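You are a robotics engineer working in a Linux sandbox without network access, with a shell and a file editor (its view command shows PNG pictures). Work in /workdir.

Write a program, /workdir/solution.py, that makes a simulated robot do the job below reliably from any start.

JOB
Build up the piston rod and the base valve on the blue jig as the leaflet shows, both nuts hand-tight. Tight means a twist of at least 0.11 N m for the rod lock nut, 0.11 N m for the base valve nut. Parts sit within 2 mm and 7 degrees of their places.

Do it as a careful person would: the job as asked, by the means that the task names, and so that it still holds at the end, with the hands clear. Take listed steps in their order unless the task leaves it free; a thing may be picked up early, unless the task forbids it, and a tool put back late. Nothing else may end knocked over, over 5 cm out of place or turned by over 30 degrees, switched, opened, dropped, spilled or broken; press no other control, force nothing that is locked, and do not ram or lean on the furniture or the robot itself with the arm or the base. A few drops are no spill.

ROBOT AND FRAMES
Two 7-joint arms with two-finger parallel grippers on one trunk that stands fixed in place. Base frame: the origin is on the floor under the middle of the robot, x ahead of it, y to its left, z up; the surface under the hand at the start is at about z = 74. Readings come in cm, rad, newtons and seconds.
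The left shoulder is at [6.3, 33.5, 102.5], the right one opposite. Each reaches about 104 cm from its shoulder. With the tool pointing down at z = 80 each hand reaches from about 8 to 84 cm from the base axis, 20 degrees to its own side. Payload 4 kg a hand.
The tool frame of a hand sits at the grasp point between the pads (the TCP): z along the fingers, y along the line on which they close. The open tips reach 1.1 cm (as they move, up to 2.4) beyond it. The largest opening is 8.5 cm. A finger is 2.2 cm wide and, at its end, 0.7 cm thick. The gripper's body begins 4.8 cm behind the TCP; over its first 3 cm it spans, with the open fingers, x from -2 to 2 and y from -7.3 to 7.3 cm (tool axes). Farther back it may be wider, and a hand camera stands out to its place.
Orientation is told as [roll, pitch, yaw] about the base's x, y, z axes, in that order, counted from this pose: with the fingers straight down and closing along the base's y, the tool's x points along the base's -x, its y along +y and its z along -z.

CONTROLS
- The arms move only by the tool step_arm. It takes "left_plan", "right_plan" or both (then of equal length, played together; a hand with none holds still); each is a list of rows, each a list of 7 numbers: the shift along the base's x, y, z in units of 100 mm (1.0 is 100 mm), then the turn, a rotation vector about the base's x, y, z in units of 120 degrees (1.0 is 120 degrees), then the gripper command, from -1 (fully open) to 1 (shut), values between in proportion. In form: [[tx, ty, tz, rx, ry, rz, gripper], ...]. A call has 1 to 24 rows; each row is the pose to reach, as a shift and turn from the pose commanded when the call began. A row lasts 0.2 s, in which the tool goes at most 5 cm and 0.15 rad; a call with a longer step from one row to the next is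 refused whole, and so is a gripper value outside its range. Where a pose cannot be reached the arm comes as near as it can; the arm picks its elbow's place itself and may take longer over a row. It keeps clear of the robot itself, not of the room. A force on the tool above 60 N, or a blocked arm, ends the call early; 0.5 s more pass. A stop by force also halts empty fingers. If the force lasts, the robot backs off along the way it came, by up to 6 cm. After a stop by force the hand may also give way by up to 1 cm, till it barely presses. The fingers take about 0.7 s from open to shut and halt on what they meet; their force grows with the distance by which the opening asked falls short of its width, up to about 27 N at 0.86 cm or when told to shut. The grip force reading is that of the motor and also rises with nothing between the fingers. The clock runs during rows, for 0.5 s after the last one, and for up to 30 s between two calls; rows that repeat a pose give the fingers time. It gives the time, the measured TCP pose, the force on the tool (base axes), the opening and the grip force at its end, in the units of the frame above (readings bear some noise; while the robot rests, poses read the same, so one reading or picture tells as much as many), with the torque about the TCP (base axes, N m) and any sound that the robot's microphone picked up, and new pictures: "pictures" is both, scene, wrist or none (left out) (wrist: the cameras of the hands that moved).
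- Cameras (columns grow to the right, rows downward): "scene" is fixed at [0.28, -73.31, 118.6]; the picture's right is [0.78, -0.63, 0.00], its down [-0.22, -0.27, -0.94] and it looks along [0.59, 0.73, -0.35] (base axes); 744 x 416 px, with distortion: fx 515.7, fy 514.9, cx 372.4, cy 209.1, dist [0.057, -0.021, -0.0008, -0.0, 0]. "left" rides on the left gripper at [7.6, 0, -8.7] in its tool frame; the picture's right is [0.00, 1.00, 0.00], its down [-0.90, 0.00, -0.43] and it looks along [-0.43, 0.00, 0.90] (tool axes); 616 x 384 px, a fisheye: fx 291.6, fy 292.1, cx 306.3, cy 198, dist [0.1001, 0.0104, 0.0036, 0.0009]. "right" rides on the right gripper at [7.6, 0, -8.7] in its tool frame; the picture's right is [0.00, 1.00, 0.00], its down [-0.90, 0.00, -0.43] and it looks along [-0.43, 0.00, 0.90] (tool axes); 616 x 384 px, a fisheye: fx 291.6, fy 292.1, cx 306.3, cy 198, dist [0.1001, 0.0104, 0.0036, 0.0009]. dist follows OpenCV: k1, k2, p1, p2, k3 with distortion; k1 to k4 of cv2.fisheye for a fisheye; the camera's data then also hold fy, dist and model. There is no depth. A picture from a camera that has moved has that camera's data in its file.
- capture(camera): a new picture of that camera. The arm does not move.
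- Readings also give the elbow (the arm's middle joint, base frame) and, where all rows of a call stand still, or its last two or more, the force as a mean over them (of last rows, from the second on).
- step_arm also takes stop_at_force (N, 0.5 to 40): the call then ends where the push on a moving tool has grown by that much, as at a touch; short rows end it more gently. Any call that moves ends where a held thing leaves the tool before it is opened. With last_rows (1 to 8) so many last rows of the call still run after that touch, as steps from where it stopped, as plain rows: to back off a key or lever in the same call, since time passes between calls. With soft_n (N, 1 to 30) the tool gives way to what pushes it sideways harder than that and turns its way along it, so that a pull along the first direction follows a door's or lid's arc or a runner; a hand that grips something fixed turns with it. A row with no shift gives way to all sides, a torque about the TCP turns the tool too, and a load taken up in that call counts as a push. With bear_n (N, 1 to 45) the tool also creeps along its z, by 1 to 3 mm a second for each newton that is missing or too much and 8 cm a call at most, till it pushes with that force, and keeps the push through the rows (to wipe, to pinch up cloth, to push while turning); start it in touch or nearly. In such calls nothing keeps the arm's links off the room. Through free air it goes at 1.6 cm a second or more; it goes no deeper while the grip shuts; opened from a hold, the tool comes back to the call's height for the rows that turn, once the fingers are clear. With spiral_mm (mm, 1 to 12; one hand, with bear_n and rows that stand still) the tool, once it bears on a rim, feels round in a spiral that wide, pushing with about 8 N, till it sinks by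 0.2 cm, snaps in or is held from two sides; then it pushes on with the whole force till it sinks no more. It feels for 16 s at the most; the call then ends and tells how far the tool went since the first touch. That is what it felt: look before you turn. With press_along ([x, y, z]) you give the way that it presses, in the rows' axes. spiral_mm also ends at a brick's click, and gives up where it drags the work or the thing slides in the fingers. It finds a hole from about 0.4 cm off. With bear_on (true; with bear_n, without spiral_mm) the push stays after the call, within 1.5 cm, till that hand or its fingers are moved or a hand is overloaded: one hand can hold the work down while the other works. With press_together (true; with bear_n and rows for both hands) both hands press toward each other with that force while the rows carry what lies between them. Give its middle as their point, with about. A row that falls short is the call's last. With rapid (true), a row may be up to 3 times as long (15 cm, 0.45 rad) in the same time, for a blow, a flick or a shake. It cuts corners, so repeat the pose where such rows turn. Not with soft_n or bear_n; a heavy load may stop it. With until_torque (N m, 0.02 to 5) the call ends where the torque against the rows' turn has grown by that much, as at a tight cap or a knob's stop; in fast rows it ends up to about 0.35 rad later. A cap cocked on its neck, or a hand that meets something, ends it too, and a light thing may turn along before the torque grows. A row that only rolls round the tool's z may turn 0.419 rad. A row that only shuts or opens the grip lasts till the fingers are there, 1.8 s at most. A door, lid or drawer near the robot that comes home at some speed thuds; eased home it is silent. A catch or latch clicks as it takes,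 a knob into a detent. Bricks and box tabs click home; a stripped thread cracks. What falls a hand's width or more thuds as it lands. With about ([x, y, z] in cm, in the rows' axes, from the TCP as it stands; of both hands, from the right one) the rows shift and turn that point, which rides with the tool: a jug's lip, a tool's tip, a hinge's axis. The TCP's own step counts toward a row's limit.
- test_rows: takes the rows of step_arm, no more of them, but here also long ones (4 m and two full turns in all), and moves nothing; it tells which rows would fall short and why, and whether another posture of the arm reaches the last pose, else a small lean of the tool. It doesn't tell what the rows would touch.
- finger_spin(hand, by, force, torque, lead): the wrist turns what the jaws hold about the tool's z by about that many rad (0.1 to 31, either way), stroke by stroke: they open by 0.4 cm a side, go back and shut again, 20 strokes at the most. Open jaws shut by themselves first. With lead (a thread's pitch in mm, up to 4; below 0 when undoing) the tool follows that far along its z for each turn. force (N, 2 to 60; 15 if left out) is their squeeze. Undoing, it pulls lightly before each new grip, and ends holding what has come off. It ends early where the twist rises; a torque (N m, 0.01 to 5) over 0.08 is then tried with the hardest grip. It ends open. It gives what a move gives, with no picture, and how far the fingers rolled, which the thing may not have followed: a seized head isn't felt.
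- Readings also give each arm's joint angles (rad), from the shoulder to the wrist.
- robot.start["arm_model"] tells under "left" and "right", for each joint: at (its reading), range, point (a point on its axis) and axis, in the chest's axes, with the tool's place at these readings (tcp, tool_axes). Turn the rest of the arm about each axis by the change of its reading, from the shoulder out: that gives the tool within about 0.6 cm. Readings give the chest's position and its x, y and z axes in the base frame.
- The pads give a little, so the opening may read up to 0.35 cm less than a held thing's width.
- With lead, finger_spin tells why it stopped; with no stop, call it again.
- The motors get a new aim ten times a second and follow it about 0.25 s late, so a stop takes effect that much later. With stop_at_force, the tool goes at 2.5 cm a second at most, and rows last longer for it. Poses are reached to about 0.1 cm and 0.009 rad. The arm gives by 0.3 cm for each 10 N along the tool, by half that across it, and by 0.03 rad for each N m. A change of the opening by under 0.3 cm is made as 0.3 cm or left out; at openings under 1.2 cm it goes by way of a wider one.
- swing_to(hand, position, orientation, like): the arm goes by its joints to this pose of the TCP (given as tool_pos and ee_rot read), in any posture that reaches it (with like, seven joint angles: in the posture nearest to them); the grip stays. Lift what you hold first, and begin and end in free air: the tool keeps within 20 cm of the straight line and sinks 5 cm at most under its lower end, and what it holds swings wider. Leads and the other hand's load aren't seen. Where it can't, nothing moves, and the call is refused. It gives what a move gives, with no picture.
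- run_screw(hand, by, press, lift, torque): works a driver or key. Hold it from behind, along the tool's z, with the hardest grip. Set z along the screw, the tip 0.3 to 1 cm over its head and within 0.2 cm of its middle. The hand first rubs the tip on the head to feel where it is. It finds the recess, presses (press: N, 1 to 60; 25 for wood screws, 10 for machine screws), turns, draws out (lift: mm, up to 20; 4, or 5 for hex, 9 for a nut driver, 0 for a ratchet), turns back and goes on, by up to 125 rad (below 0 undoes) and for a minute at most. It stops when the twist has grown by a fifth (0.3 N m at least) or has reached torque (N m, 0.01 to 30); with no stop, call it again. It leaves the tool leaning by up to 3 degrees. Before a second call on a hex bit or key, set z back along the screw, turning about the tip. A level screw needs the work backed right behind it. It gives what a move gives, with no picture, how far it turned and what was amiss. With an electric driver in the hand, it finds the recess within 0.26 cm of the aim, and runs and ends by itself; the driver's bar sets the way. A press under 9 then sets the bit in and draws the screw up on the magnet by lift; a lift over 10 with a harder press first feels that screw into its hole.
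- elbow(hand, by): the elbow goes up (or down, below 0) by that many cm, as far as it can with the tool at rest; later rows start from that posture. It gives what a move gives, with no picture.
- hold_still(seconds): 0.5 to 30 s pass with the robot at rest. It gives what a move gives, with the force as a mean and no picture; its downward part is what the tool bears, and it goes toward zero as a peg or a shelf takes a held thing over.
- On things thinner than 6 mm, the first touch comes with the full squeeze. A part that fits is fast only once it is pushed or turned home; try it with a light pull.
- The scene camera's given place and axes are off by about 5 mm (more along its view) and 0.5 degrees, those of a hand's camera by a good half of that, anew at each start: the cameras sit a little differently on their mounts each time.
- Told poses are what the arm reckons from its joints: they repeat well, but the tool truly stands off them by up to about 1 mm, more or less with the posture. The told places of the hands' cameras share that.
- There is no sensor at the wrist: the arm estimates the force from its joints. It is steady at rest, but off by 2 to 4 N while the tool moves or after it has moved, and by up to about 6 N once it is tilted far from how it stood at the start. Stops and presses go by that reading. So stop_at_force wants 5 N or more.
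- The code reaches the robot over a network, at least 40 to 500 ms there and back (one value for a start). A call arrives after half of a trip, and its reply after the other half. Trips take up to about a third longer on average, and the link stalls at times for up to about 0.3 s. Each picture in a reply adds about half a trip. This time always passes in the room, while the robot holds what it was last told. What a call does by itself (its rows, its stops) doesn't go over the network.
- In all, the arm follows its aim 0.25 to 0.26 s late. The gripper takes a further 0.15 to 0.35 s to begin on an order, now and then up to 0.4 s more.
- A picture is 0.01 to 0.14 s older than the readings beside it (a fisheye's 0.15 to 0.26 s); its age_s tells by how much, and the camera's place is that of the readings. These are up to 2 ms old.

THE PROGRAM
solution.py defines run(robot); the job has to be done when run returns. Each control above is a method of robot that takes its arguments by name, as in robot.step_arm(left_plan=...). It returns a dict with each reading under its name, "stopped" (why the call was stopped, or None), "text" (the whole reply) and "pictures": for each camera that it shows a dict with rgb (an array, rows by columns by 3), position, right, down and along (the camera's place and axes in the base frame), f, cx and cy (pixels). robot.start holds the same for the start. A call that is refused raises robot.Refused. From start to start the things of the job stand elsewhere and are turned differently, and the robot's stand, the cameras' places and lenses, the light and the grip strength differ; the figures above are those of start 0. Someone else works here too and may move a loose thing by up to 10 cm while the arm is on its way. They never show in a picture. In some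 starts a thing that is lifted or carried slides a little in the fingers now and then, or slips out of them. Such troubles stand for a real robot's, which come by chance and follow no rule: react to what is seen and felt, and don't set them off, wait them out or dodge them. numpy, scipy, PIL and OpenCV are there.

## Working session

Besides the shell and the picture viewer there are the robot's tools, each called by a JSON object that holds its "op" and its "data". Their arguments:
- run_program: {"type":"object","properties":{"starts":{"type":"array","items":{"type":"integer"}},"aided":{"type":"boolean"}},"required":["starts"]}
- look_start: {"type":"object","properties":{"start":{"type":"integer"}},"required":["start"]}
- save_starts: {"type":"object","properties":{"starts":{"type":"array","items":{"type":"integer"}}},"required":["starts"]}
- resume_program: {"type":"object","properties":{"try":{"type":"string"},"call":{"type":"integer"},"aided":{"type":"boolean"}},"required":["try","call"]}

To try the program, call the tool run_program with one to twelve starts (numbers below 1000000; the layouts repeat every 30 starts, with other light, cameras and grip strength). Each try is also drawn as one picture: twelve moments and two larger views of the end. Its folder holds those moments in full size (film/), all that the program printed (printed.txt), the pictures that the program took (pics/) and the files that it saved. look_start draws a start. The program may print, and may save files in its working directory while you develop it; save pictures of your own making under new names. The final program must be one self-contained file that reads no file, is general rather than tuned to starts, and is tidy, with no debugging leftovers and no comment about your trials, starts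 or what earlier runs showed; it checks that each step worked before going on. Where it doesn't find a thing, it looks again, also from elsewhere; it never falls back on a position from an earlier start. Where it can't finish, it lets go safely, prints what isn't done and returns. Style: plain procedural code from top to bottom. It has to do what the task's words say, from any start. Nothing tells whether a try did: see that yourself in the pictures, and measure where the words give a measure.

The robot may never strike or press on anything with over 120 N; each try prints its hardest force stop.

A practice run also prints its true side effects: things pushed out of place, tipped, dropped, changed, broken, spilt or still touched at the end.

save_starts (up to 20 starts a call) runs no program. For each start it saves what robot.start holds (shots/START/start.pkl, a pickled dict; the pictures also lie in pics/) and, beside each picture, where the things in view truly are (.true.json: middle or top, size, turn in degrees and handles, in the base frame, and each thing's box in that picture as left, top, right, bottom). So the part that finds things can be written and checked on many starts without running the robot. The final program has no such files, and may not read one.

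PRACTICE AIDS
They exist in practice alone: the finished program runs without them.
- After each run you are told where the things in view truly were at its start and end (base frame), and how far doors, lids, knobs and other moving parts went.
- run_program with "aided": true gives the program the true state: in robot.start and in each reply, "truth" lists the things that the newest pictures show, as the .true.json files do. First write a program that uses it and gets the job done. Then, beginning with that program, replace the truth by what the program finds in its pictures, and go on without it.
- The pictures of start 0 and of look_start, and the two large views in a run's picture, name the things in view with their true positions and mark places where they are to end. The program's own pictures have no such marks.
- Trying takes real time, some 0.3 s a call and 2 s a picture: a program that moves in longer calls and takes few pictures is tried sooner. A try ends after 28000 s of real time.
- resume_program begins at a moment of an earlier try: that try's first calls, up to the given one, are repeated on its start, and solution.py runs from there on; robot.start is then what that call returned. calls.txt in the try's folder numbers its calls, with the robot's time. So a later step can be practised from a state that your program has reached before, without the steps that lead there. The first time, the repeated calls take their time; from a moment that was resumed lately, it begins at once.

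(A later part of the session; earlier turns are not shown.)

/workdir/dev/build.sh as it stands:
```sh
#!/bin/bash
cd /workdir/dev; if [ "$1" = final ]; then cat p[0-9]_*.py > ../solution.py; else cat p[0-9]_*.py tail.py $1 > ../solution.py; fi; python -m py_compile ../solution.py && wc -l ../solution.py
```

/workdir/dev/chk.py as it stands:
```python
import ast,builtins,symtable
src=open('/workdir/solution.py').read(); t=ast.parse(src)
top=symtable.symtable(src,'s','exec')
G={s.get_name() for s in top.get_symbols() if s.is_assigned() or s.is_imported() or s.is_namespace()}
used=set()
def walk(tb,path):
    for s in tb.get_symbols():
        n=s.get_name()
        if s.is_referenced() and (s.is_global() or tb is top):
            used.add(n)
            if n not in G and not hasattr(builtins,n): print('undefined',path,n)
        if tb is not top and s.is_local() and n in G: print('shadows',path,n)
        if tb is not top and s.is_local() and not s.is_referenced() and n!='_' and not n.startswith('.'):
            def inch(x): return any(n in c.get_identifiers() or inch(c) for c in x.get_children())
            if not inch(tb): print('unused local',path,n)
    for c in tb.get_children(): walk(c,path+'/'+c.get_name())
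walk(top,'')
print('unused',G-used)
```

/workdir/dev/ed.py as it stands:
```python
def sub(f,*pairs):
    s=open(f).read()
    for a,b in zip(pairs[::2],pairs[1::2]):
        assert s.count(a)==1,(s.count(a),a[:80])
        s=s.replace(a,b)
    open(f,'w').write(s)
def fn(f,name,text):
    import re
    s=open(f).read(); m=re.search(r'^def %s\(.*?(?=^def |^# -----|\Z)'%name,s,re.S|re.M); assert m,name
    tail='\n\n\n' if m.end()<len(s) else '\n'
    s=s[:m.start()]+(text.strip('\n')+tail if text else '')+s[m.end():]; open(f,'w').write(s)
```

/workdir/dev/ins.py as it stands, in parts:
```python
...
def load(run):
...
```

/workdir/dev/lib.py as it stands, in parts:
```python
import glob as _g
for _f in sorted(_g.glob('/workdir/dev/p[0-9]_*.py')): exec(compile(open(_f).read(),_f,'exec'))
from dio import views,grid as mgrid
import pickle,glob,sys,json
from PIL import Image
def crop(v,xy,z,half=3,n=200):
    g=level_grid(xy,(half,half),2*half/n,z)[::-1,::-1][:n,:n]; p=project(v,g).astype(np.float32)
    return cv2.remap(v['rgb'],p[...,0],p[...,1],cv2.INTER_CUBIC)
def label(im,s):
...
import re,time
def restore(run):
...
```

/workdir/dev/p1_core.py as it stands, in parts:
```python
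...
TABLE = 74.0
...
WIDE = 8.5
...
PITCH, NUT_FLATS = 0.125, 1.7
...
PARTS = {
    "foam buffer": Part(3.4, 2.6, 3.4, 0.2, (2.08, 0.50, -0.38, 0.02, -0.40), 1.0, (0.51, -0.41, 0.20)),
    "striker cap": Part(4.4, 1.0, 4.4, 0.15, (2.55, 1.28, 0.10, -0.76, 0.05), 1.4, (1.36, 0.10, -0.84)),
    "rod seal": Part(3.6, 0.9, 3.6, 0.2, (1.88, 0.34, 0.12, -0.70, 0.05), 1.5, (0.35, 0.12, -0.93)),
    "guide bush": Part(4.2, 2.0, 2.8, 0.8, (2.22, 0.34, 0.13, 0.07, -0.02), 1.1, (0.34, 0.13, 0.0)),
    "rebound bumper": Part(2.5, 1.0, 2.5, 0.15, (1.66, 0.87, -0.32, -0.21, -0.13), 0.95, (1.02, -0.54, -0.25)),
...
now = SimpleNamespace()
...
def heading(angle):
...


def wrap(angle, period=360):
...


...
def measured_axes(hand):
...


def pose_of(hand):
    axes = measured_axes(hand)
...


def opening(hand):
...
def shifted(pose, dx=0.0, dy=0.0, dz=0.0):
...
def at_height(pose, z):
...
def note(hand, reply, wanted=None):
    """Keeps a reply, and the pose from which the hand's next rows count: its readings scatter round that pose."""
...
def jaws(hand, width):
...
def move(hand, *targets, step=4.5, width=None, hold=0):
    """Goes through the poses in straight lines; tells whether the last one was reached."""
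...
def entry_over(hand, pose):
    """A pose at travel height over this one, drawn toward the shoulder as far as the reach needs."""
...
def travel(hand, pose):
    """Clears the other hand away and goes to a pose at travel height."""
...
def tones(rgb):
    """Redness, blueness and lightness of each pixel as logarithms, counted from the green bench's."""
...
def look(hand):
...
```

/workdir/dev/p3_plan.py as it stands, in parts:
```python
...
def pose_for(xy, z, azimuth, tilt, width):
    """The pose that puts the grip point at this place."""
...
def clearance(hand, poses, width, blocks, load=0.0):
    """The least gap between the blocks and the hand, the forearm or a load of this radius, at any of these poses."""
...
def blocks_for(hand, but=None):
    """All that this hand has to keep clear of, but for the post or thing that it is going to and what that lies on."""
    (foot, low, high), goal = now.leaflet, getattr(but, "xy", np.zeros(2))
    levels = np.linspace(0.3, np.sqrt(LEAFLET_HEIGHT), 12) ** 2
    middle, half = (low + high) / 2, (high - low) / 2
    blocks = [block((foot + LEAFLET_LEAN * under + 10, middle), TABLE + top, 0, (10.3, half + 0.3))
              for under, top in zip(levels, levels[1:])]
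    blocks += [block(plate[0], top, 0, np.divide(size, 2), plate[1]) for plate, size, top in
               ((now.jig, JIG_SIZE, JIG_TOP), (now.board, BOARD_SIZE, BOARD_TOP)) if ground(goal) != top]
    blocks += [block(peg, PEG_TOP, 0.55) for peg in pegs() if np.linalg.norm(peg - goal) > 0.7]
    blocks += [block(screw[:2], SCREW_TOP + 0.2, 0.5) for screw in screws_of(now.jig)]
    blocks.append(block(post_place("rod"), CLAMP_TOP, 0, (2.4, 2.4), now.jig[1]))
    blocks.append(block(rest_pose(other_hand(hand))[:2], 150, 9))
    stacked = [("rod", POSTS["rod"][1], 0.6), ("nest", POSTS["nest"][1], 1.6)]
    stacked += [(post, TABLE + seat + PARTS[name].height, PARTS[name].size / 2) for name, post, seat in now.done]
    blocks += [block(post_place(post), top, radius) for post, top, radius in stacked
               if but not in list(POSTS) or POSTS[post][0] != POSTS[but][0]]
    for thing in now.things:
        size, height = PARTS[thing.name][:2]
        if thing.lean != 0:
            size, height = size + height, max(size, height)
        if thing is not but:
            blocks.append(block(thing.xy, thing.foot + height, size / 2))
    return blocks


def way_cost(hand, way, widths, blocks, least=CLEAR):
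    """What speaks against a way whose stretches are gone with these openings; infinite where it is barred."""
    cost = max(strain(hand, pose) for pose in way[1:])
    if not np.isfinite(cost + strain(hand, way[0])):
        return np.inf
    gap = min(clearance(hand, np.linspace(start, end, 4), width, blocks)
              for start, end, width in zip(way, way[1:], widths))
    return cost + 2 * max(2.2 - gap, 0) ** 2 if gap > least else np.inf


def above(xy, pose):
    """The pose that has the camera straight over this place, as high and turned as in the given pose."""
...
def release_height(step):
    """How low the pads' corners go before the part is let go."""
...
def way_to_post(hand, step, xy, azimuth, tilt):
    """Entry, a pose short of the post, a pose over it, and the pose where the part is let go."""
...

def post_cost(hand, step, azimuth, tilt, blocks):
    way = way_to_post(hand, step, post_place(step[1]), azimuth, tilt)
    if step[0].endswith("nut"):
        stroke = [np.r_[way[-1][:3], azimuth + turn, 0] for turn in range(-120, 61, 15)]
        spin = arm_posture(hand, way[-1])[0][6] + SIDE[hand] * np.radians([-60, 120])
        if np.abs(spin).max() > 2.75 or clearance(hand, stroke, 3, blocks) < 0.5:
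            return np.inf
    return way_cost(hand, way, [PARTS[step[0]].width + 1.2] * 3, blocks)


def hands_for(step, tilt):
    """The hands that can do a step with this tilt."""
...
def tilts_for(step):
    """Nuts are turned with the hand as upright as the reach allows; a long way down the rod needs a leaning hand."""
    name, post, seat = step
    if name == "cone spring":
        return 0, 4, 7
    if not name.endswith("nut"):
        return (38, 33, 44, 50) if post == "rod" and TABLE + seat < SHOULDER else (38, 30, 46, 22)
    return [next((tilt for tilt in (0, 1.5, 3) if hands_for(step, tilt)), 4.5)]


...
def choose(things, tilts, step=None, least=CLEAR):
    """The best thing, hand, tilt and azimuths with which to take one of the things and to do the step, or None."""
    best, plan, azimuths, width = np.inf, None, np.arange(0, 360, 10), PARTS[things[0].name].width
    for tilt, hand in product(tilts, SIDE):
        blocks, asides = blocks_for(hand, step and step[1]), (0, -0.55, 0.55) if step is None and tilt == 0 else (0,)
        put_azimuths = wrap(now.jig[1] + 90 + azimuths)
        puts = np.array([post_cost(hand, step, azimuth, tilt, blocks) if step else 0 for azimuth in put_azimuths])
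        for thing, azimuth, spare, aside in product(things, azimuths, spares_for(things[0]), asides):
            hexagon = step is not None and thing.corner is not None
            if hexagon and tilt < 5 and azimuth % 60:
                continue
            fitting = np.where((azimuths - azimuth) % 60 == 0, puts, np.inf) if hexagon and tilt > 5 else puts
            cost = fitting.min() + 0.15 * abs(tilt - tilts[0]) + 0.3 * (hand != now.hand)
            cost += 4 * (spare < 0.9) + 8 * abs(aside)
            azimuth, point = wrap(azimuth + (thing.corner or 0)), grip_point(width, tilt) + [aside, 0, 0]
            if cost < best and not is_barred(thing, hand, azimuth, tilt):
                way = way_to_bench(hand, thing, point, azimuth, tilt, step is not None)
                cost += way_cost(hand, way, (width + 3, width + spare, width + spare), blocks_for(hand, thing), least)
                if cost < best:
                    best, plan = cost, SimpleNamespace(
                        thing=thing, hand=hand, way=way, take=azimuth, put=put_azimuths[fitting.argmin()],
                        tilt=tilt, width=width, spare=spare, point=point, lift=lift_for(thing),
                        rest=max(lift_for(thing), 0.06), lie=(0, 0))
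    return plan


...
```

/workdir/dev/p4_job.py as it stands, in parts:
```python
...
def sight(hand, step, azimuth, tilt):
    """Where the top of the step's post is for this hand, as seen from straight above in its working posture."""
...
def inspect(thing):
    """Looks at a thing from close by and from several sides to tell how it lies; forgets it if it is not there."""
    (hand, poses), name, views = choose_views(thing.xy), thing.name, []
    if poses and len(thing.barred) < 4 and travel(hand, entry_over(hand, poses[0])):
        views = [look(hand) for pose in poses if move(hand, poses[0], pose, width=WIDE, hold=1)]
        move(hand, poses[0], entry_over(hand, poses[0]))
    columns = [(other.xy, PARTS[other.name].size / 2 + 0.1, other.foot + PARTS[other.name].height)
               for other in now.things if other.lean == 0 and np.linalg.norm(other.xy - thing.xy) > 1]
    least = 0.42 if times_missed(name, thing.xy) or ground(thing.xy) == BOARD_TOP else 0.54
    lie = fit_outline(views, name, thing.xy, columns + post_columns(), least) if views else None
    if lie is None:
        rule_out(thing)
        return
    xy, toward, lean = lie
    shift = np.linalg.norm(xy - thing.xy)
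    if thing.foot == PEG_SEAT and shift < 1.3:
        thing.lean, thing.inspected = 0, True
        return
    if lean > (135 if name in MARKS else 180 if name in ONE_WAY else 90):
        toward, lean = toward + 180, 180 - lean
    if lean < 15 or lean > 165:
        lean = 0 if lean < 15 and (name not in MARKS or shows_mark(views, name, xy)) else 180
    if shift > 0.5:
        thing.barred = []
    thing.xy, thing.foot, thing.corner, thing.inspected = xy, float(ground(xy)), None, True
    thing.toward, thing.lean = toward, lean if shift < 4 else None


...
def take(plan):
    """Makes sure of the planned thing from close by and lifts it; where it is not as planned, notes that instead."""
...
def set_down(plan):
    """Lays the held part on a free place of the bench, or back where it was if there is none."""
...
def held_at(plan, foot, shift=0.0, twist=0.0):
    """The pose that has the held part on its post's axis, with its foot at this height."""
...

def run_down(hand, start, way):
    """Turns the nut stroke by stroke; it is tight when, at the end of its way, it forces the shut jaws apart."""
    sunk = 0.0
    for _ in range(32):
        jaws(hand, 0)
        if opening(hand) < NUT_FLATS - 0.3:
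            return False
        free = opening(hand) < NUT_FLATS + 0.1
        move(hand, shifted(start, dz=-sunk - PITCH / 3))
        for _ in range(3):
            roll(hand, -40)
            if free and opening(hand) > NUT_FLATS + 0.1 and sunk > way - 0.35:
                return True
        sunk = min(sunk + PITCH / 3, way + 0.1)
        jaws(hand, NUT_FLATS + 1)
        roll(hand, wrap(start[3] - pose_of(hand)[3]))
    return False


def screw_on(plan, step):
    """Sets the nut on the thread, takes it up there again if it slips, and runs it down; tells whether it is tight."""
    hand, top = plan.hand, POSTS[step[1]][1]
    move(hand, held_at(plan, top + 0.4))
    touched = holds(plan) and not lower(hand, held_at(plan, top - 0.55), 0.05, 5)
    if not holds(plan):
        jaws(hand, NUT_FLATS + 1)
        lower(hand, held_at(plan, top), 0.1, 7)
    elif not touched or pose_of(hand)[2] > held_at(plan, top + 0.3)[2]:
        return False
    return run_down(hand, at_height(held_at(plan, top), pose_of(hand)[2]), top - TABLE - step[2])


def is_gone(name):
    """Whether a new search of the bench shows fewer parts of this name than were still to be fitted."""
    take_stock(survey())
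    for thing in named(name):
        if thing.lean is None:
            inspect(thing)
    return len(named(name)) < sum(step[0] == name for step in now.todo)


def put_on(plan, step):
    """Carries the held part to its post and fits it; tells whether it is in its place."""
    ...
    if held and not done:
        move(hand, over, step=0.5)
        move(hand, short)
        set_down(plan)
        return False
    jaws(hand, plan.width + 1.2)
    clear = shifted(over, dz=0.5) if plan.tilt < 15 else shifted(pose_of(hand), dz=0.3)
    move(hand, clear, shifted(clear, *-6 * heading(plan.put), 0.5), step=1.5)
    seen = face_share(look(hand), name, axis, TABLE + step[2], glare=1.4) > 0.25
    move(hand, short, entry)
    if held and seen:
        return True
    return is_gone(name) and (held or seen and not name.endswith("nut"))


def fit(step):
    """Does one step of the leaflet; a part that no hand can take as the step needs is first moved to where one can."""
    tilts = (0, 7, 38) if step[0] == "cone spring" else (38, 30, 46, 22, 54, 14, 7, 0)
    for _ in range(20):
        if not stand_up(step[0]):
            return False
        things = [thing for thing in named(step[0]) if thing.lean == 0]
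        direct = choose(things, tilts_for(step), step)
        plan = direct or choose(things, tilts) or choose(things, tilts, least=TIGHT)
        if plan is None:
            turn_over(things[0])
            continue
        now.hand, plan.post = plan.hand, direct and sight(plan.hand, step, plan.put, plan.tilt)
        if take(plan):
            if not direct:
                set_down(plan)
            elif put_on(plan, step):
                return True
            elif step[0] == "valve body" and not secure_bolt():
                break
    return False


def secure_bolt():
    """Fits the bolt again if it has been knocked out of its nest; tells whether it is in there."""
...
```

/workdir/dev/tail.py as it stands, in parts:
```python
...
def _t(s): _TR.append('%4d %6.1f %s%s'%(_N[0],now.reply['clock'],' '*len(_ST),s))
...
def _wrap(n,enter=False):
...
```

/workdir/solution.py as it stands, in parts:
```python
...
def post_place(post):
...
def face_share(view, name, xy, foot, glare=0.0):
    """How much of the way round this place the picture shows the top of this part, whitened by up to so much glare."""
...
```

View /tmp/mo.png

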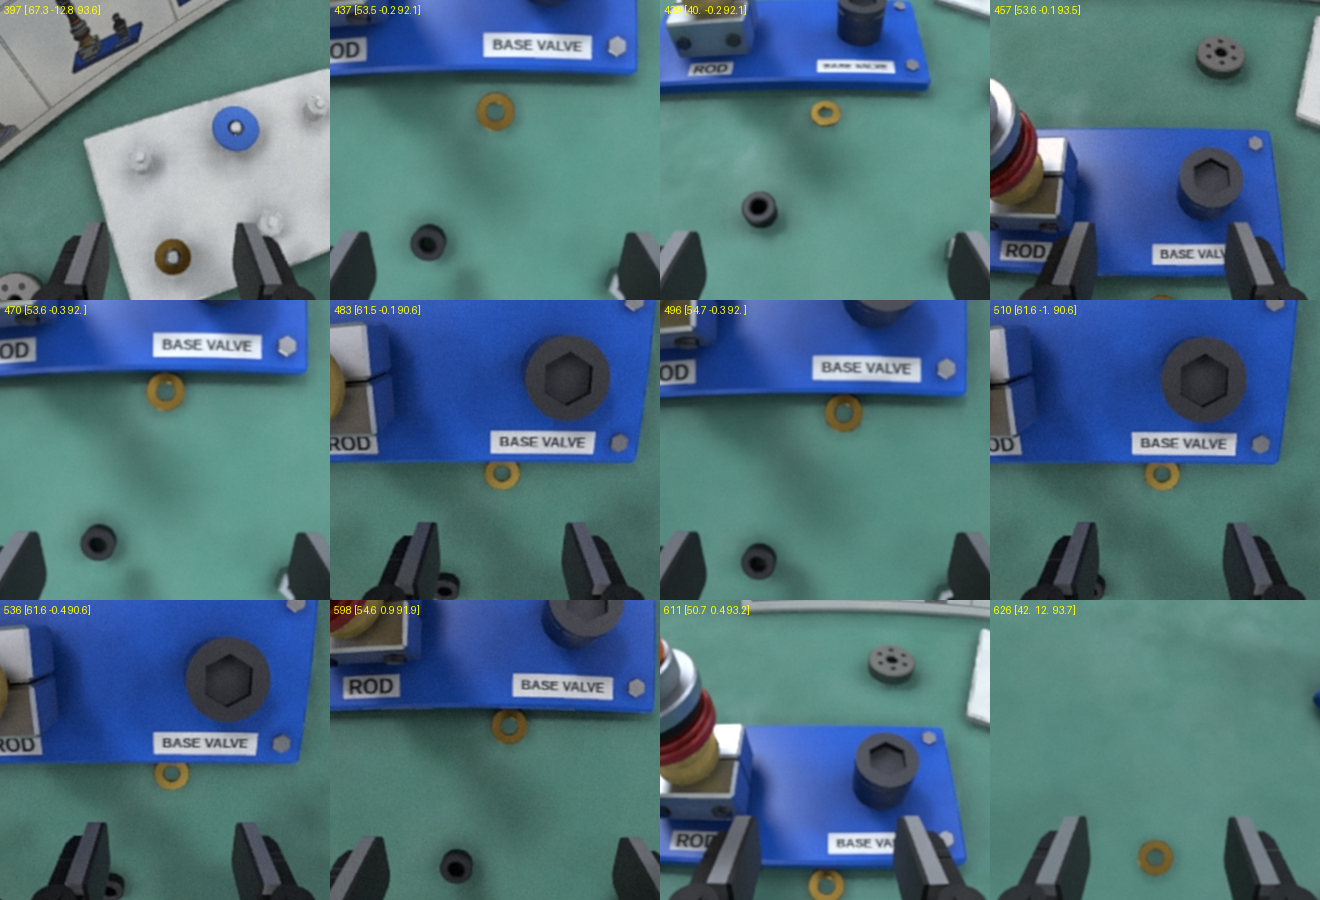

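```bash
cd /workdir/dev; mkdir -p bak6; cp p[0-9]_*.py bak6/; cp ../runs/045_start431/solution.py bak6/solution_045.py; cat > /tmp/ed1.py <<'EOF'
import sys
sys.path.insert(0,'/workdir/dev')
from ed import *
fn('p1_core.py','roll','''
def pivot(hand, angle, point):
    """Turns the hand about the plumb line through this point of the tool, counterclockwise as seen from above."""
    count, about = int(abs(angle) / 8) + 1, (measured_axes(hand) @ point).tolist()
    rows = [[0, 0, 0, 0, 0, float(angle / 120 * (k + 1) / count), now.grip[hand]] for k in range(count)]
    note(hand, now.robot.step_arm(**{hand + "_plan": rows}, about=about))
''')
sub('p3_plan.py',
'''    stacked += [(post, TABLE + seat + PARTS[name].height, PARTS[name].size / 2) for name, post, seat in now.done]
''','''    stacked += [(post, TABLE + seat + PARTS[name].height, PARTS[name].size / 2)
                for name, post, seat in now.done + now.todo[:1]]
''',
'''    gap = min(clearance(hand, np.linspace(start, end, 4), width, blocks)
''','''    gap = min(clearance(hand, np.linspace(start, end, 4 + int(np.hypot(*(end - start)[:2]) / 2.5)), width, blocks)
''',
'''    return [next((tilt for tilt in (0, 1.5, 3) if hands_for(step, tilt)), 4.5)]''',
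'''    return [next((tilt for tilt in (0, 6, 9) if hands_for(step, tilt)), 12)]''',
'''            hexagon = step is not None and thing.corner is not None
            if hexagon and tilt < 5 and azimuth % 60:
                continue
            fitting = np.where((azimuths - azimuth) % 60 == 0, puts, np.inf) if hexagon and tilt > 5 else puts
''','''            hexagon = step is not None and thing.corner is not None
            if hexagon and step[1] != "nest" and azimuth % 60:
                continue
            fitting = np.where((azimuths - azimuth) % 60 == 0, puts, np.inf) if hexagon and step[1] == "nest" else puts
''')
fn('p3_plan.py','post_cost','''
def stroke_for(tilt):
    """How far a nut is turned with one grip; a leaning hand soon swings out of reach."""
    return 60 if tilt else 120


def post_cost(hand, step, azimuth, tilt, blocks):
    xy, width = post_place(step[1]), PARTS[step[0]].width
    turns = range(0, stroke_for(tilt) + 1, 15) if step[0].endswith("nut") else ()
    stroke = [pose_for(xy, release_height(step), azimuth - turn, tilt, width) for turn in turns]
    way = way_to_post(hand, step, xy, azimuth, tilt) + stroke[1:]
    return way_cost(hand, way, [width + 1.2] * len(way), blocks)
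''')
sub('p4_job.py',
'''        views = [look(hand) for pose in poses if move(hand, poses[0], pose, width=WIDE, hold=1)]
        move(hand, poses[0], entry_over(hand, poses[0]))
''','''        views = [look(hand) for pose in poses if move(hand, poses[0], width=WIDE) and move(hand, pose, hold=1)]
        move(hand, poses[0])
        move(hand, entry_over(hand, poses[0]))
''',
'''    return run_down(hand, at_height(held_at(plan, top)''','''    return run_down(plan, at_height(held_at(plan, top)''',
'''    seen = face_share(look(hand), name, axis, TABLE + step[2], glare=1.4) > 0.25
''','''    seen = shows_fitted(look(hand), step, axis)
''',
'''def is_gone(name):''','''def shows_fitted(view, step, axis):
    """Whether the picture shows the step's part in its seat."""
    return face_share(view, step[0], axis, TABLE + step[2], glare=1.4) > 0.25


def is_gone(name):''',
'''        now.hand, plan.post = plan.hand, direct and sight(plan.hand, step, plan.put, plan.tilt)
        if take(plan):
            if not direct:
                set_down(plan)
            elif put_on(plan, step):
                return True
            elif step[0] == "valve body" and not secure_bolt():
                break
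    return False
''','''        if direct and step[0] == "valve body" and not bolt_in_nest(plan, step):
            if not fit_again():
                break
            continue
        now.hand, plan.post = plan.hand, direct and sight(plan.hand, step, plan.put, plan.tilt)
        if take(plan):
            if not direct:
                set_down(plan)
            elif put_on(plan, step):
                return True
    return False
''',
'''def fit(step):''','''def bolt_in_nest(plan, step):
    """Looks whether the bolt, which stands loosely in its nest, is still there."""
    hand, axis = plan.hand, post_place("bolt")
    entry, short = way_to_post(hand, step, axis, plan.put, plan.tilt)[:2]
    if travel(hand, entry):
        move(hand, short, width=plan.width, hold=1)
    return shows_fitted(look(hand), now.done[-1], axis)


def fit(step):''')
fn('p4_job.py','secure_bolt','''
def fit_again():
    """Does the last step once more; tells whether that worked."""
    now.todo.insert(0, now.done.pop())
    if not fit(now.todo[0]):
        return False
    now.done.append(now.todo.pop(0))
    return True
''')
fn('p4_job.py','run_down','''
def run_down(plan, start, way):
    """Turns the nut stroke by stroke; it is tight when, at the end of its way, it forces the shut jaws apart."""
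    hand, stroke = plan.hand, stroke_for(plan.tilt)
    for turned in range(stroke, 11 * 360, stroke):
        sunk = min(PITCH * turned / 360, way + 0.14)
        jaws(hand, 0)
        if opening(hand) < NUT_FLATS - 0.3:
            return False
        free = opening(hand) < NUT_FLATS + 0.1
        move(hand, shifted(start, dz=-sunk))
        for _ in range(3):
            pivot(hand, -stroke / 3, plan.point)
            if free and opening(hand) > NUT_FLATS + 0.1 and sunk > way - 0.31:
                return True
        jaws(hand, NUT_FLATS + 1)
        pivot(hand, wrap(start[3] - pose_of(hand)[3]), plan.point)
    return False
''')
EOF
python /tmp/ed1.py; ./build.sh final; python chk.py | grep -v "unused local"; awk 'length($0)>120' ../solution.py
cat > e53.py <<'EOF'
# bolt visibility from the pose short of the nest, in all logged pictures
from lib import *
out=[]
for d in sorted(glob.glob('/workdir/runs/04[345]_*')):
    rod=None; P=sorted((int(p.split('/')[-1].split('_')[0]),p) for p in glob.glob(d+'/pics/*.json') if 'scene' not in p)
    J=[(n,p,json.load(open(p))) for n,p in P]
    z=[j for n,p,j in J if abs(j['position'][2]-98.15)<.15 and n>550]
    if not z: continue
    axis=np.array(z[-1]['position'][:2]); r=[]
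    for n,p,j in J:
        c=np.array(j['position'])
        if n>550 and 5<np.linalg.norm(c[:2]-axis)<7 and 96.5<c[2]<97.8:
            rgb=np.array(Image.open(p[:-4]+'png').convert('RGB'))
            v=dict(j,tone=tones(rgb),place=c,axes=np.array([j['right'],j['down'],j['along']]))
            r.append(f"{n}:{face_share(v,'valve bolt',axis,TABLE+3.55,glare=1.4):.2f}")
    print(d[-3:],*r,end=' | ')
EOF
python e53.py
```

```text
1493 ../solution.py
unused {'run'}
410 699:0.48 719:0.54 | 411 700:0.88 720:0.75 | 412 641:0.92 661:0.48 | 413 771:0.46 792:0.56 | 414 637:0.92 658:0.38 | 415 644:0.88 665:0.56 | 416 758:0.92 932:0.65 | 417 629:0.54 650:0.42 | 418 633:0.69 654:0.56 | 419 701:0.94 721:0.54 | 420 663:0.94 691:0.46 | 421 787:0.90 808:0.44 | 422 727:0.92 748:0.54 | 423 818:0.50 | 424 653:0.94 681:0.62 | 425 677:0.94 698:0.58 | 426 681:0.52 | 427 668:0.92 689:0.54 | 428 719:0.96 740:0.52 | 429 649:0.92 670:0.69 | 430 661:0.90 681:0.67 | 431 739:0.75 835:0.00 855:0.62 | 432 875:0.58 896:0.46 | 433 642:0.81 663:0.44 | 434 671:0.73 691:0.52 | 435 722:0.85 742:0.54 | 436 802:0.92 830:0.46 | 437 676:1.00 696:0.62 | 438 626:0.92 647:0.52 | 439 637:0.94 657:0.71 | 
```

```bash
cd /workdir/dev; sed -e 's/96.5<c\[2\]<97.8/94.2<c[2]<95.0/' e53.py > e54.py; python e54.py; echo; (timeout 560 python e45.py 11 0 4 1 15 18 24 25)
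```

```text
410 672:0.00 728:0.00 | 411 673:0.00 729:0.06 | 412 614:0.00 670:0.06 | 413 663:0.00 800:0.00 | 414 608:0.00 666:0.04 | 415 617:0.00 673:0.06 | 416 732:0.00 940:0.02 | 417 604:0.00 658:0.02 | 418 605:0.00 662:0.06 | 419 674:0.00 729:0.06 | 420 635:0.00 699:0.00 | 421 760:0.00 816:0.08 | 422 703:0.00 756:0.04 | 423 750:0.00 826:0.00 | 424 626:0.00 689:0.00 | 425 651:0.00 706:0.06 | 426 628:0.00 690:0.17 | 427 641:0.00 697:0.06 | 428 664:0.00 749:0.19 | 429 624:0.00 678:0.06 | 430 634:0.00 690:0.00 | 431 711:0.00 864:0.00 | 432 849:0.00 904:0.00 | 433 614:0.00 671:0.00 | 434 608:0.00 700:0.00 | 435 697:0.00 751:0.00 | 436 774:0.00 838:0.06 | 437 649:0.00 704:0.00 | 438 602:0.00 655:0.06 | 439 612:0.00 666:0.00 | 
[]
11 037 jig [70.  3.] nut:move t38 21s
0 036 jig [60.  3.]  21s
4 036 jig [60. 13.] nut:move t38 22s
1 037 jig [ 65. -12.] nut:move t38 nut:move t38 23s
15 035 jig [ 65. -12.] nut:move t38 23s
18 035 jig [65. -2.]  21s
24 035 jig [65.  8.] nut:move t38 23s
25 035 jig [60.  3.]  21s
```

```bash
cd /workdir/dev; cat > x12.py <<'EOF'

# experiment: forced lean for the nuts, bolt knocked out once
for _n in ('bolt_in_nest','shows_fitted'): _wrap(_n)
_tilts=tilts_for; _K=[0]; _P=[None]
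def tilts_for(step):
    if step[0].endswith('nut') and now.jig[0][0]<68: return [(6,9,12)[int(round(now.robot.start['left_tool_pos'][0]*100))%3]]
    return _tilts(step)
_pivot=pivot; _S=[]
def pivot(hand,angle,point):
    _pivot(hand,angle,point)
    if angle<0: _S.append(f"{opening(hand):.2f}/{np.linalg.norm(now.reply[hand+'_ft_force'][:2]):.0f}/{now.reply[hand+'_ft_force'][2]:.0f}")
_rd=run_down
def run_down(plan,start,way):
    del _S[:]; r=_rd(plan,start,way); _t(f'run_down {r} tilt {plan.tilt} n {len(_S)} '+' '.join(_S))
    print(plan.thing.name,'tilt',plan.tilt,r,'turned',len(_S)*stroke_for(plan.tilt)//3,*_S[-4:]); return r
_bin=bolt_in_nest
def bolt_in_nest(plan,step):
    if not _K[0]:
        _K[0]=1; h=plan.hand; a=post_place('bolt'); p=pose_for(a-3*heading(plan.put),80.2,plan.put,plan.tilt,0.3)
        travel(h,entry_over(h,p)); move(h,p,width=0.3,hold=3); move(h,shifted(p,*5*heading(plan.put)),step=2); move(h,shifted(pose_of(h),dz=5)); _t('DROP bolt knocked')
    r=_bin(plan,step); print('bolt in nest',r); return r
EOF
grep -n "'roll'\|secure_bolt" tail.py; ./build.sh x12.py
```

```text
1581 ../solution.py
```

{"op": "run_program", "data": {"starts": [461,450,451,452,454,456], "aided": true}}

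```text
start 461: the program ran to its end; ended at 1989 s after 1032 calls; force stops 0; side effects: w rod bolt is still touched; picture: runs/046_start461/film.png
truly, at the start (base frame, cm): foam buffer middle [72.7, 39.1, 75.3], turned -139.0 degrees; striker cap middle [61.5, 20.0, 74.5], turned -8.0 degrees; rod seal middle [82.0, 34.6, 74.4], turned 42.0 degrees; guide bush middle [50.6, 22.1, 75.0], turned -120.0 degrees; rebound bumper middle [75.3, 22.5, 74.5], turned -3.0 degrees; top-out spring middle [75.5, 47.7, 75.3], turned -173.0 degrees; spring collar middle [55.4, -2.4, 74.4], turned -59.0 degrees; stop plate middle [67.8, -28.5, 76.1], turned -98.0 degrees; small valve disc middle [69.4, -17.4, 76.0], turned -98.0 degrees; large valve disc middle [75.0, -18.2, 76.0], turned -98.0 degrees; banded piston middle [58.2, -10.5, 74.7], turned 34.0 degrees; large valve disc middle [74.2, -23.7, 76.0], turned -98.0 degrees; small valve disc middle [68.6, -22.9, 76.0], turned -98.0 degrees; spacer sleeve middle [82.8, -9.7, 74.5], turned 17.0 degrees; valve body middle [53.4, -20.8, 74.5], turned -162.0 degrees; large valve disc middle [73.4, -29.3, 76.0], turned -98.0 degrees
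truly, at the end (base frame, cm): foam buffer middle [70.0, 7.5, 79.5], turned -168.0 degrees; striker cap middle [70.0, 7.5, 81.3], turned -5.0 degrees; rod seal middle [70.0, 7.5, 82.2], turned 25.0 degrees; guide bush middle [70.0, 7.5, 83.7], turned -138.0 degrees; rebound bumper middle [70.0, 7.5, 85.2], turned -7.0 degrees; top-out spring middle [70.1, 7.5, 86.9], turned 156.0 degrees; spring collar middle [70.0, 7.5, 88.6], turned -36.0 degrees; large valve disc middle [75.0, -18.2, 76.0], turned -98.0 degrees; banded piston middle [70.0, 7.5, 91.4], turned 34.0 degrees; large valve disc middle [70.0, 7.5, 92.3], turned -76.0 degrees; spacer sleeve middle [70.0, 7.5, 93.2], turned 24.0 degrees; valve body middle [53.4, -20.8, 74.5], turned -162.0 degrees; cone spring middle [55.9, -37.6, 74.6], turned 116.0 degrees; valve bolt middle [46.2, 11.7, 82.8], turned -103.0 degrees; rod lock nut middle [70.0, 7.5, 94.3], turned 19.0 degrees; base valve nut middle [62.2, -32.4, 74.5], turned -8.0 degrees
rod lock nut tilt 6 True turned 2120 1.68/3/-3 1.68/4/-3 1.68/4/-0 1.85/2/1
bolt in nest False
13, in stand_up
    turn_over(things[0])
    ~~~~~~~~~^^^^^^^^^^^
  File "solution.py", line 1296, in turn_over
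    set_down(plan)
    ~~~~~~~~^^^^^^
  File "solution.py", line 1518, in g
    try: r=f(*a,**k)
           ~^^^^^^^^
  File "solution.py", line 1280, in set_down
    lower(hand, down, 0.1, 6)
    ~~~~~^^^^^^^^^^^^^^^^^^^^
  File "solution.py", line 1533, in lower
    ok=_lower(hand,pose,step,force)
  File "solution.py", line 197, in lower
    reply = now.robot.step_arm(**{hand + "_plan": rows_for(hand, part)}, stop_at_force=force)
  File "solution.py", line 1546, in g
    try: r=getattr(s.r,n)(**k)
           ~~~~~~~~~~~~~~^^^^^
           ~~~~~~~~~~~~^^
Refused: row 1 steps farther than a row can; nothing moved

start 450: the program ran to its end; ended at 2682 s after 1328 calls; force stops 0; side effects: none; picture: runs/046_start450/film.png
truly, at the start (base frame, cm): foam buffer middle [70.5, 10.7, 75.3], turned 53.0 degrees; striker cap middle [56.3, 27.4, 74.5], turned 1.0 degrees; rod seal middle [47.4, 29.1, 74.4], turned 149.0 degrees; guide bush middle [49.7, 15.7, 75.0], turned -166.0 degrees; rebound bumper middle [48.7, 0.0, 74.5], turned 120.0 degrees; top-out spring middle [73.3, -8.8, 75.3], turned -150.0 degrees; spring collar middle [74.1, 19.4, 74.4], turned 91.0 degrees; stop plate middle [65.6, -28.8, 76.1], turned -86.0 degrees; small valve disc middle [64.9, -17.6, 76.0], turned -86.0 degrees; large valve disc middle [70.5, -17.3, 76.0], turned -86.0 degrees; banded piston middle [51.7, -25.6, 74.7], turned -132.0 degrees; large valve disc middle [70.8, -22.9, 76.0], turned -86.0 degrees; small valve disc middle [65.3, -23.2, 76.0], turned -86.0 degrees; spacer sleeve middle [55.2, -15.2, 74.5], turned 101.0 degrees; valve body middle [43.4, -32.6, 74.5], turned -36.0 degrees; large valve disc middle [71.2, -28.4, 76.0], turned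 -86.0 degrees
truly, at the end (base frame, cm): foam buffer middle [60.0, 7.5, 79.5], turned 92.0 degrees; striker cap middle [60.0, 7.5, 81.3], turned -58.0 degrees; rod seal middle [60.0, 7.5, 82.2], turned 76.0 degrees; guide bush middle [60.0, 7.6, 83.7], turned -151.0 degrees; rebound bumper middle [59.9, 7.5, 85.2], turned 151.0 degrees; top-out spring middle [59.9, 7.5, 86.9], turned -127.0 degrees; valve body middle [43.4, -32.6, 74.5], turned -36.0 degrees; large valve disc middle [71.2, -28.4, 76.0], turned -86.0 degrees; cone spring middle [42.0, 8.4, 74.6], turned -28.0 degrees; valve bolt middle [65.9, -0.4, 74.7], turned 154.0 degrees; base valve nut middle [65.8, -37.0, 74.5], turned -145.0 degrees
rod lock nut tilt 6 True turned 2160 1.73/1/-3 1.73/3/-2 1.73/4/-0 1.90/4/0
bolt in nest False
Not fitted: valve bolt, valve body, large disc, cone spring, base valve nut

start 451: the program ran to its end; ended at 2527 s after 1429 calls; force stops 0; side effects: none; picture: runs/046_start451/film.png
truly, at the start (base frame, cm): foam buffer middle [53.7, 16.3, 75.3], turned -178.0 degrees; striker cap middle [69.1, 5.4, 74.5], turned -122.0 degrees; rod seal middle [46.0, -0.7, 74.4], turned 19.0 degrees; guide bush middle [45.7, 23.2, 75.0], turned 108.0 degrees; rebound bumper middle [36.4, -4.3, 74.5], turned -50.0 degrees; top-out spring middle [84.2, 12.0, 75.3], turned 169.0 degrees; spring collar middle [76.3, 13.8, 74.4], turned -9.0 degrees; stop plate middle [66.8, -40.1, 76.1], turned -78.0 degrees; small valve disc middle [64.5, -29.1, 76.0], turned -78.0 degrees; large valve disc middle [70.0, -28.0, 76.0], turned -78.0 degrees; banded piston middle [40.1, -32.8, 74.7], turned -122.0 degrees; large valve disc middle [71.1,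 -33.4, 76.0], turned -78.0 degrees; small valve disc middle [65.6, -34.6, 76.0], turned -78.0 degrees; spacer sleeve middle [55.0, -18.9, 74.5], turned -78.0 degrees; valve body middle [49.6, -17.4, 74.5], turned 163.0 degrees; large valve disc middle [72.3, -38.9, 76.0], turned -78.0 degrees
truly, at the end (base frame, cm): foam buffer middle [65.0, -7.5, 79.5], turned 138.0 degrees; striker cap middle [65.0, -7.5, 81.3], turned -134.0 degrees; rod seal middle [64.9, -7.5, 82.2], turned -1.0 degrees; guide bush middle [65.0, -7.5, 83.7], turned 78.0 degrees; rebound bumper middle [65.0, -7.4, 85.2], turned -72.0 degrees; top-out spring middle [64.9, -7.4, 86.9], turned -152.0 degrees; spring collar middle [65.0, -7.5, 88.6], turned -16.0 degrees; stop plate middle [65.0, -7.4, 89.9], turned -75.0 degrees; large valve disc middle [65.0, -7.4, 90.6], turned -57.0 degrees; banded piston middle [65.0, -7.5, 91.4], turned -80.0 degrees; large valve disc middle [65.0, -7.5, 92.3], turned -56.0 degrees; spacer sleeve middle [65.0, -7.5, 93.2], turned -38.0 degrees; valve body middle [65.0, -17.5, 78.9], turned 110.0 degrees; large valve disc middle [65.0, -17.5, 79.6], turned -124.0 degrees; cone spring middle [65.1, -17.5, 80.3], turned -147.0 degrees; valve bolt middle [65.0, -17.5, 79.7], turned 147.0 degrees
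rod lock nut tilt 9 True turned 2140 1.67/3/1 1.67/4/2 1.75/1/4 1.98/3/4
bolt in nest False
bolt in nest True
base valve nut tilt 9 True turned 2720 1.98/1/-3 1.71/3/-0 1.75/1/-0 1.94/2/2
All parts are fitted and both nuts are tight.

start 452: the program ran to its end; ended at 2094 s after 1211 calls; force stops 0; side effects: none; picture: runs/046_start452/film.png
truly, at the start (base frame, cm): foam buffer middle [59.0, 8.0, 75.3], turned -158.0 degrees; striker cap middle [52.0, -0.7, 74.5], turned 99.0 degrees; rod seal middle [73.5, 13.7, 74.4], turned 48.0 degrees; guide bush middle [50.5, 16.6, 75.0], turned -27.0 degrees; rebound bumper middle [57.9, 13.5, 74.5], turned 106.0 degrees; top-out spring middle [92.8, 8.2, 75.3], turned -95.0 degrees; spring collar middle [74.1, -7.8, 74.4], turned -157.0 degrees; stop plate middle [70.6, -34.4, 76.1], turned -80.0 degrees; small valve disc middle [68.6, -23.4, 76.0], turned -80.0 degrees; large valve disc middle [74.1, -22.4, 76.0], turned -80.0 degrees; banded piston middle [67.4, -44.7, 74.7], turned -58.0 degrees; large valve disc middle [75.1, -27.9, 76.0], turned -80.0 degrees; small valve disc middle [69.6, -28.9, 76.0], turned -80.0 degrees; spacer sleeve middle [56.3, -33.3, 74.5], turned 12.0 degrees; valve body middle [59.7, -21.8, 74.5], turned 66.0 degrees; large valve disc middle [76.1, -33.4, 76.0], turned -80.0 degrees
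truly, at the end (base frame, cm): foam buffer middle [65.0, -2.4, 79.5], turned -133.0 degrees; striker cap middle [65.0, -2.5, 81.3], turned 103.0 degrees; rod seal middle [65.0, -2.5, 82.2], turned 40.0 degrees; guide bush middle [65.0, -2.5, 83.7], turned -76.0 degrees; rebound bumper middle [65.1, -2.5, 85.2], turned 115.0 degrees; top-out spring middle [65.1, -2.5, 86.9], turned -98.0 degrees; spring collar middle [65.0, -2.5, 88.6], turned -175.0 degrees; valve body middle [65.0, -12.5, 78.9], turned 40.0 degrees; large valve disc middle [65.0, -12.5, 79.6], turned -91.0 degrees; cone spring middle [65.0, -12.5, 80.3], turned -140.0 degrees; valve bolt middle [65.0, -12.5, 79.7], turned -95.0 degrees; base valve nut middle [65.0, -12.5, 81.4], turned 75.0 degrees
rod lock nut tilt 12 True turned 2120 1.69/1/2 1.72/2/2 1.72/2/1 1.87/2/1
bolt in nest False
bolt in nest True
base valve nut tilt 12 True turned 2200 1.72/2/-1 1.72/2/-1 1.72/2/-2 1.85/2/-2
All parts are fitted and both nuts are tight.

start 454: the program ran to its end; ended at 2189 s after 1206 calls; force stops 0; side effects: none; picture: runs/046_start454/film.png
truly, at the start (base frame, cm): foam buffer middle [63.3, 37.9, 75.3], turned 13.0 degrees; striker cap middle [64.7, 30.7, 74.5], turned -54.0 degrees; rod seal middle [55.7, 38.1, 74.4], turned -154.0 degrees; guide bush middle [67.3, 50.0, 75.0], turned -91.0 degrees; rebound bumper middle [73.4, 28.7, 74.5], turned -15.0 degrees; top-out spring middle [73.6, 10.0, 75.3], turned 48.0 degrees; spring collar middle [48.8, 26.1, 74.4], turned -55.0 degrees; stop plate middle [63.3, -18.8, 76.1], turned -95.0 degrees; small valve disc middle [64.2, -7.6, 76.0], turned -95.0 degrees; large valve disc middle [69.8, -8.1, 76.0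], turned -95.0 degrees; banded piston middle [48.8, -1.2, 74.7], turned -87.0 degrees; large valve disc middle [69.3, -13.7, 76.0], turned -95.0 degrees; small valve disc middle [63.8, -13.2, 76.0], turned -95.0 degrees; spacer sleeve middle [41.7, -6.6, 74.5], turned 176.0 degrees; valve body middle [66.2, -0.7, 74.5], turned 180.0 degrees; large valve disc middle [68.9, -19.3, 76.0], turned -95.0 degrees
truly, at the end (base frame, cm): foam buffer middle [60.0, 17.5, 79.5], turned -13.0 degrees; striker cap middle [60.0, 17.5, 81.3], turned -74.0 degrees; rod seal middle [60.0, 17.5, 82.2], turned -144.0 degrees; guide bush middle [60.0, 17.5, 83.7], turned -126.0 degrees; rebound bumper middle [60.0, 17.5, 85.2], turned -36.0 degrees; top-out spring middle [60.0, 17.5, 86.9], turned 56.0 degrees; spring collar middle [59.9, 17.5, 88.6], turned -65.0 degrees; stop plate middle [60.0, 17.4, 89.9], turned -64.0 degrees; large valve disc middle [60.0, 17.5, 92.3], turned -91.0 degrees; banded piston middle [60.1, 17.5, 91.4], turned -63.0 degrees; large valve disc middle [60.0, 7.4, 79.6], turned -62.0 degrees; spacer sleeve middle [60.0, 17.6, 93.2], turned 172.0 degrees; valve body middle [60.0, 7.4, 78.9], turned 125.0 degrees; cone spring middle [60.0, 7.4, 80.3], turned -141.0 degrees; valve bolt middle [60.0, 7.5, 79.7], turned -35.0 degrees; rod lock nut middle [60.0, 17.5, 94.3], turned 160.0 degrees
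rod lock nut tilt 12 True turned 2120 1.68/2/0 1.68/2/-0 1.73/3/-0 1.93/2/1
bolt in nest False
bolt in nest True
base valve nut tilt 12 True turned 2200 1.68/2/-2 1.68/1/-2 1.73/1/-1 1.88/1/-2
All parts are fitted and both nuts are tight.

start 456: the program ran to its end; ended at 2782 s after 1280 calls; force stops 0; side effects: none; picture: runs/046_start456/film.png
truly, at the start (base frame, cm): foam buffer middle [78.9, 34.3, 75.3], turned 145.0 degrees; striker cap middle [53.9, -10.1, 74.5], turned -159.0 degrees; rod seal middle [45.5, 22.4, 74.4], turned -123.0 degrees; guide bush middle [74.8, 1.8, 75.0], turned 63.0 degrees; rebound bumper middle [39.9, -4.6, 74.5], turned 81.0 degrees; top-out spring middle [86.4, 33.8, 75.3], turned 170.0 degrees; spring collar middle [47.9, 3.5, 74.4], turned 18.0 degrees; stop plate middle [68.7, -37.6, 76.1], turned -73.0 degrees; small valve disc middle [65.4, -26.9, 76.0], turned -73.0 degrees; large valve disc middle [70.8, -25.2, 76.0], turned -73.0 degrees; banded piston middle [40.4, -25.7, 74.7], turned -40.0 degrees; large valve disc middle [72.4, -30.6, 76.0], turned -73.0 degrees; small valve disc middle [67.0, -32.2, 76.0], turned -73.0 degrees; spacer sleeve middle [50.2, -35.2, 74.5], turned -152.0 degrees; valve body middle [74.3, -6.8, 74.5], turned -38.0 degrees; large valve disc middle [74.0, -36.0, 76.0], turned -73.0 degrees
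truly, at the end (base frame, cm): foam buffer middle [65.0, 2.6, 79.5], turned 111.0 degrees; striker cap middle [65.0, 2.6, 81.3], turned -150.0 degrees; rod seal middle [65.0, 2.5, 82.2], turned -140.0 degrees; guide bush middle [65.0, 2.5, 83.7], turned 15.0 degrees; rebound bumper middle [65.0, 2.6, 85.2], turned 60.0 degrees; top-out spring middle [65.0, 2.6, 86.9], turned 136.0 degrees; spring collar middle [65.0, 2.5, 88.6], turned -14.0 degrees; stop plate middle [65.0, 2.5, 89.9], turned -60.0 degrees; banded piston middle [65.0, 2.5, 91.4], turned -14.0 degrees; large valve disc middle [64.9, 2.5, 92.3], turned -45.0 degrees; spacer sleeve middle [64.9, 2.5, 93.2], turned -125.0 degrees; valve body middle [65.0, -7.5, 78.9], turned -62.0 degrees; large valve disc middle [65.0, -7.5, 79.6], turned -84.0 degrees; cone spring middle [65.0, -7.5, 80.3], turned -13.0 degrees; valve bolt middle [65.0, -7.5, 79.7], turned 85.0 degrees; rod lock nut middle [65.0, 2.5, 94.3], turned 91.0 degrees
rod lock nut tilt 9 True turned 2120 1.67/4/-0 1.67/6/1 1.71/5/-0 1.92/4/-0
bolt in nest False
bolt in nest True
base valve nut tilt 9 True turned 2200 1.67/2/0 1.67/2/1 1.71/1/2 1.89/1/4
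All parts are fitted and both nuts are tight.
```

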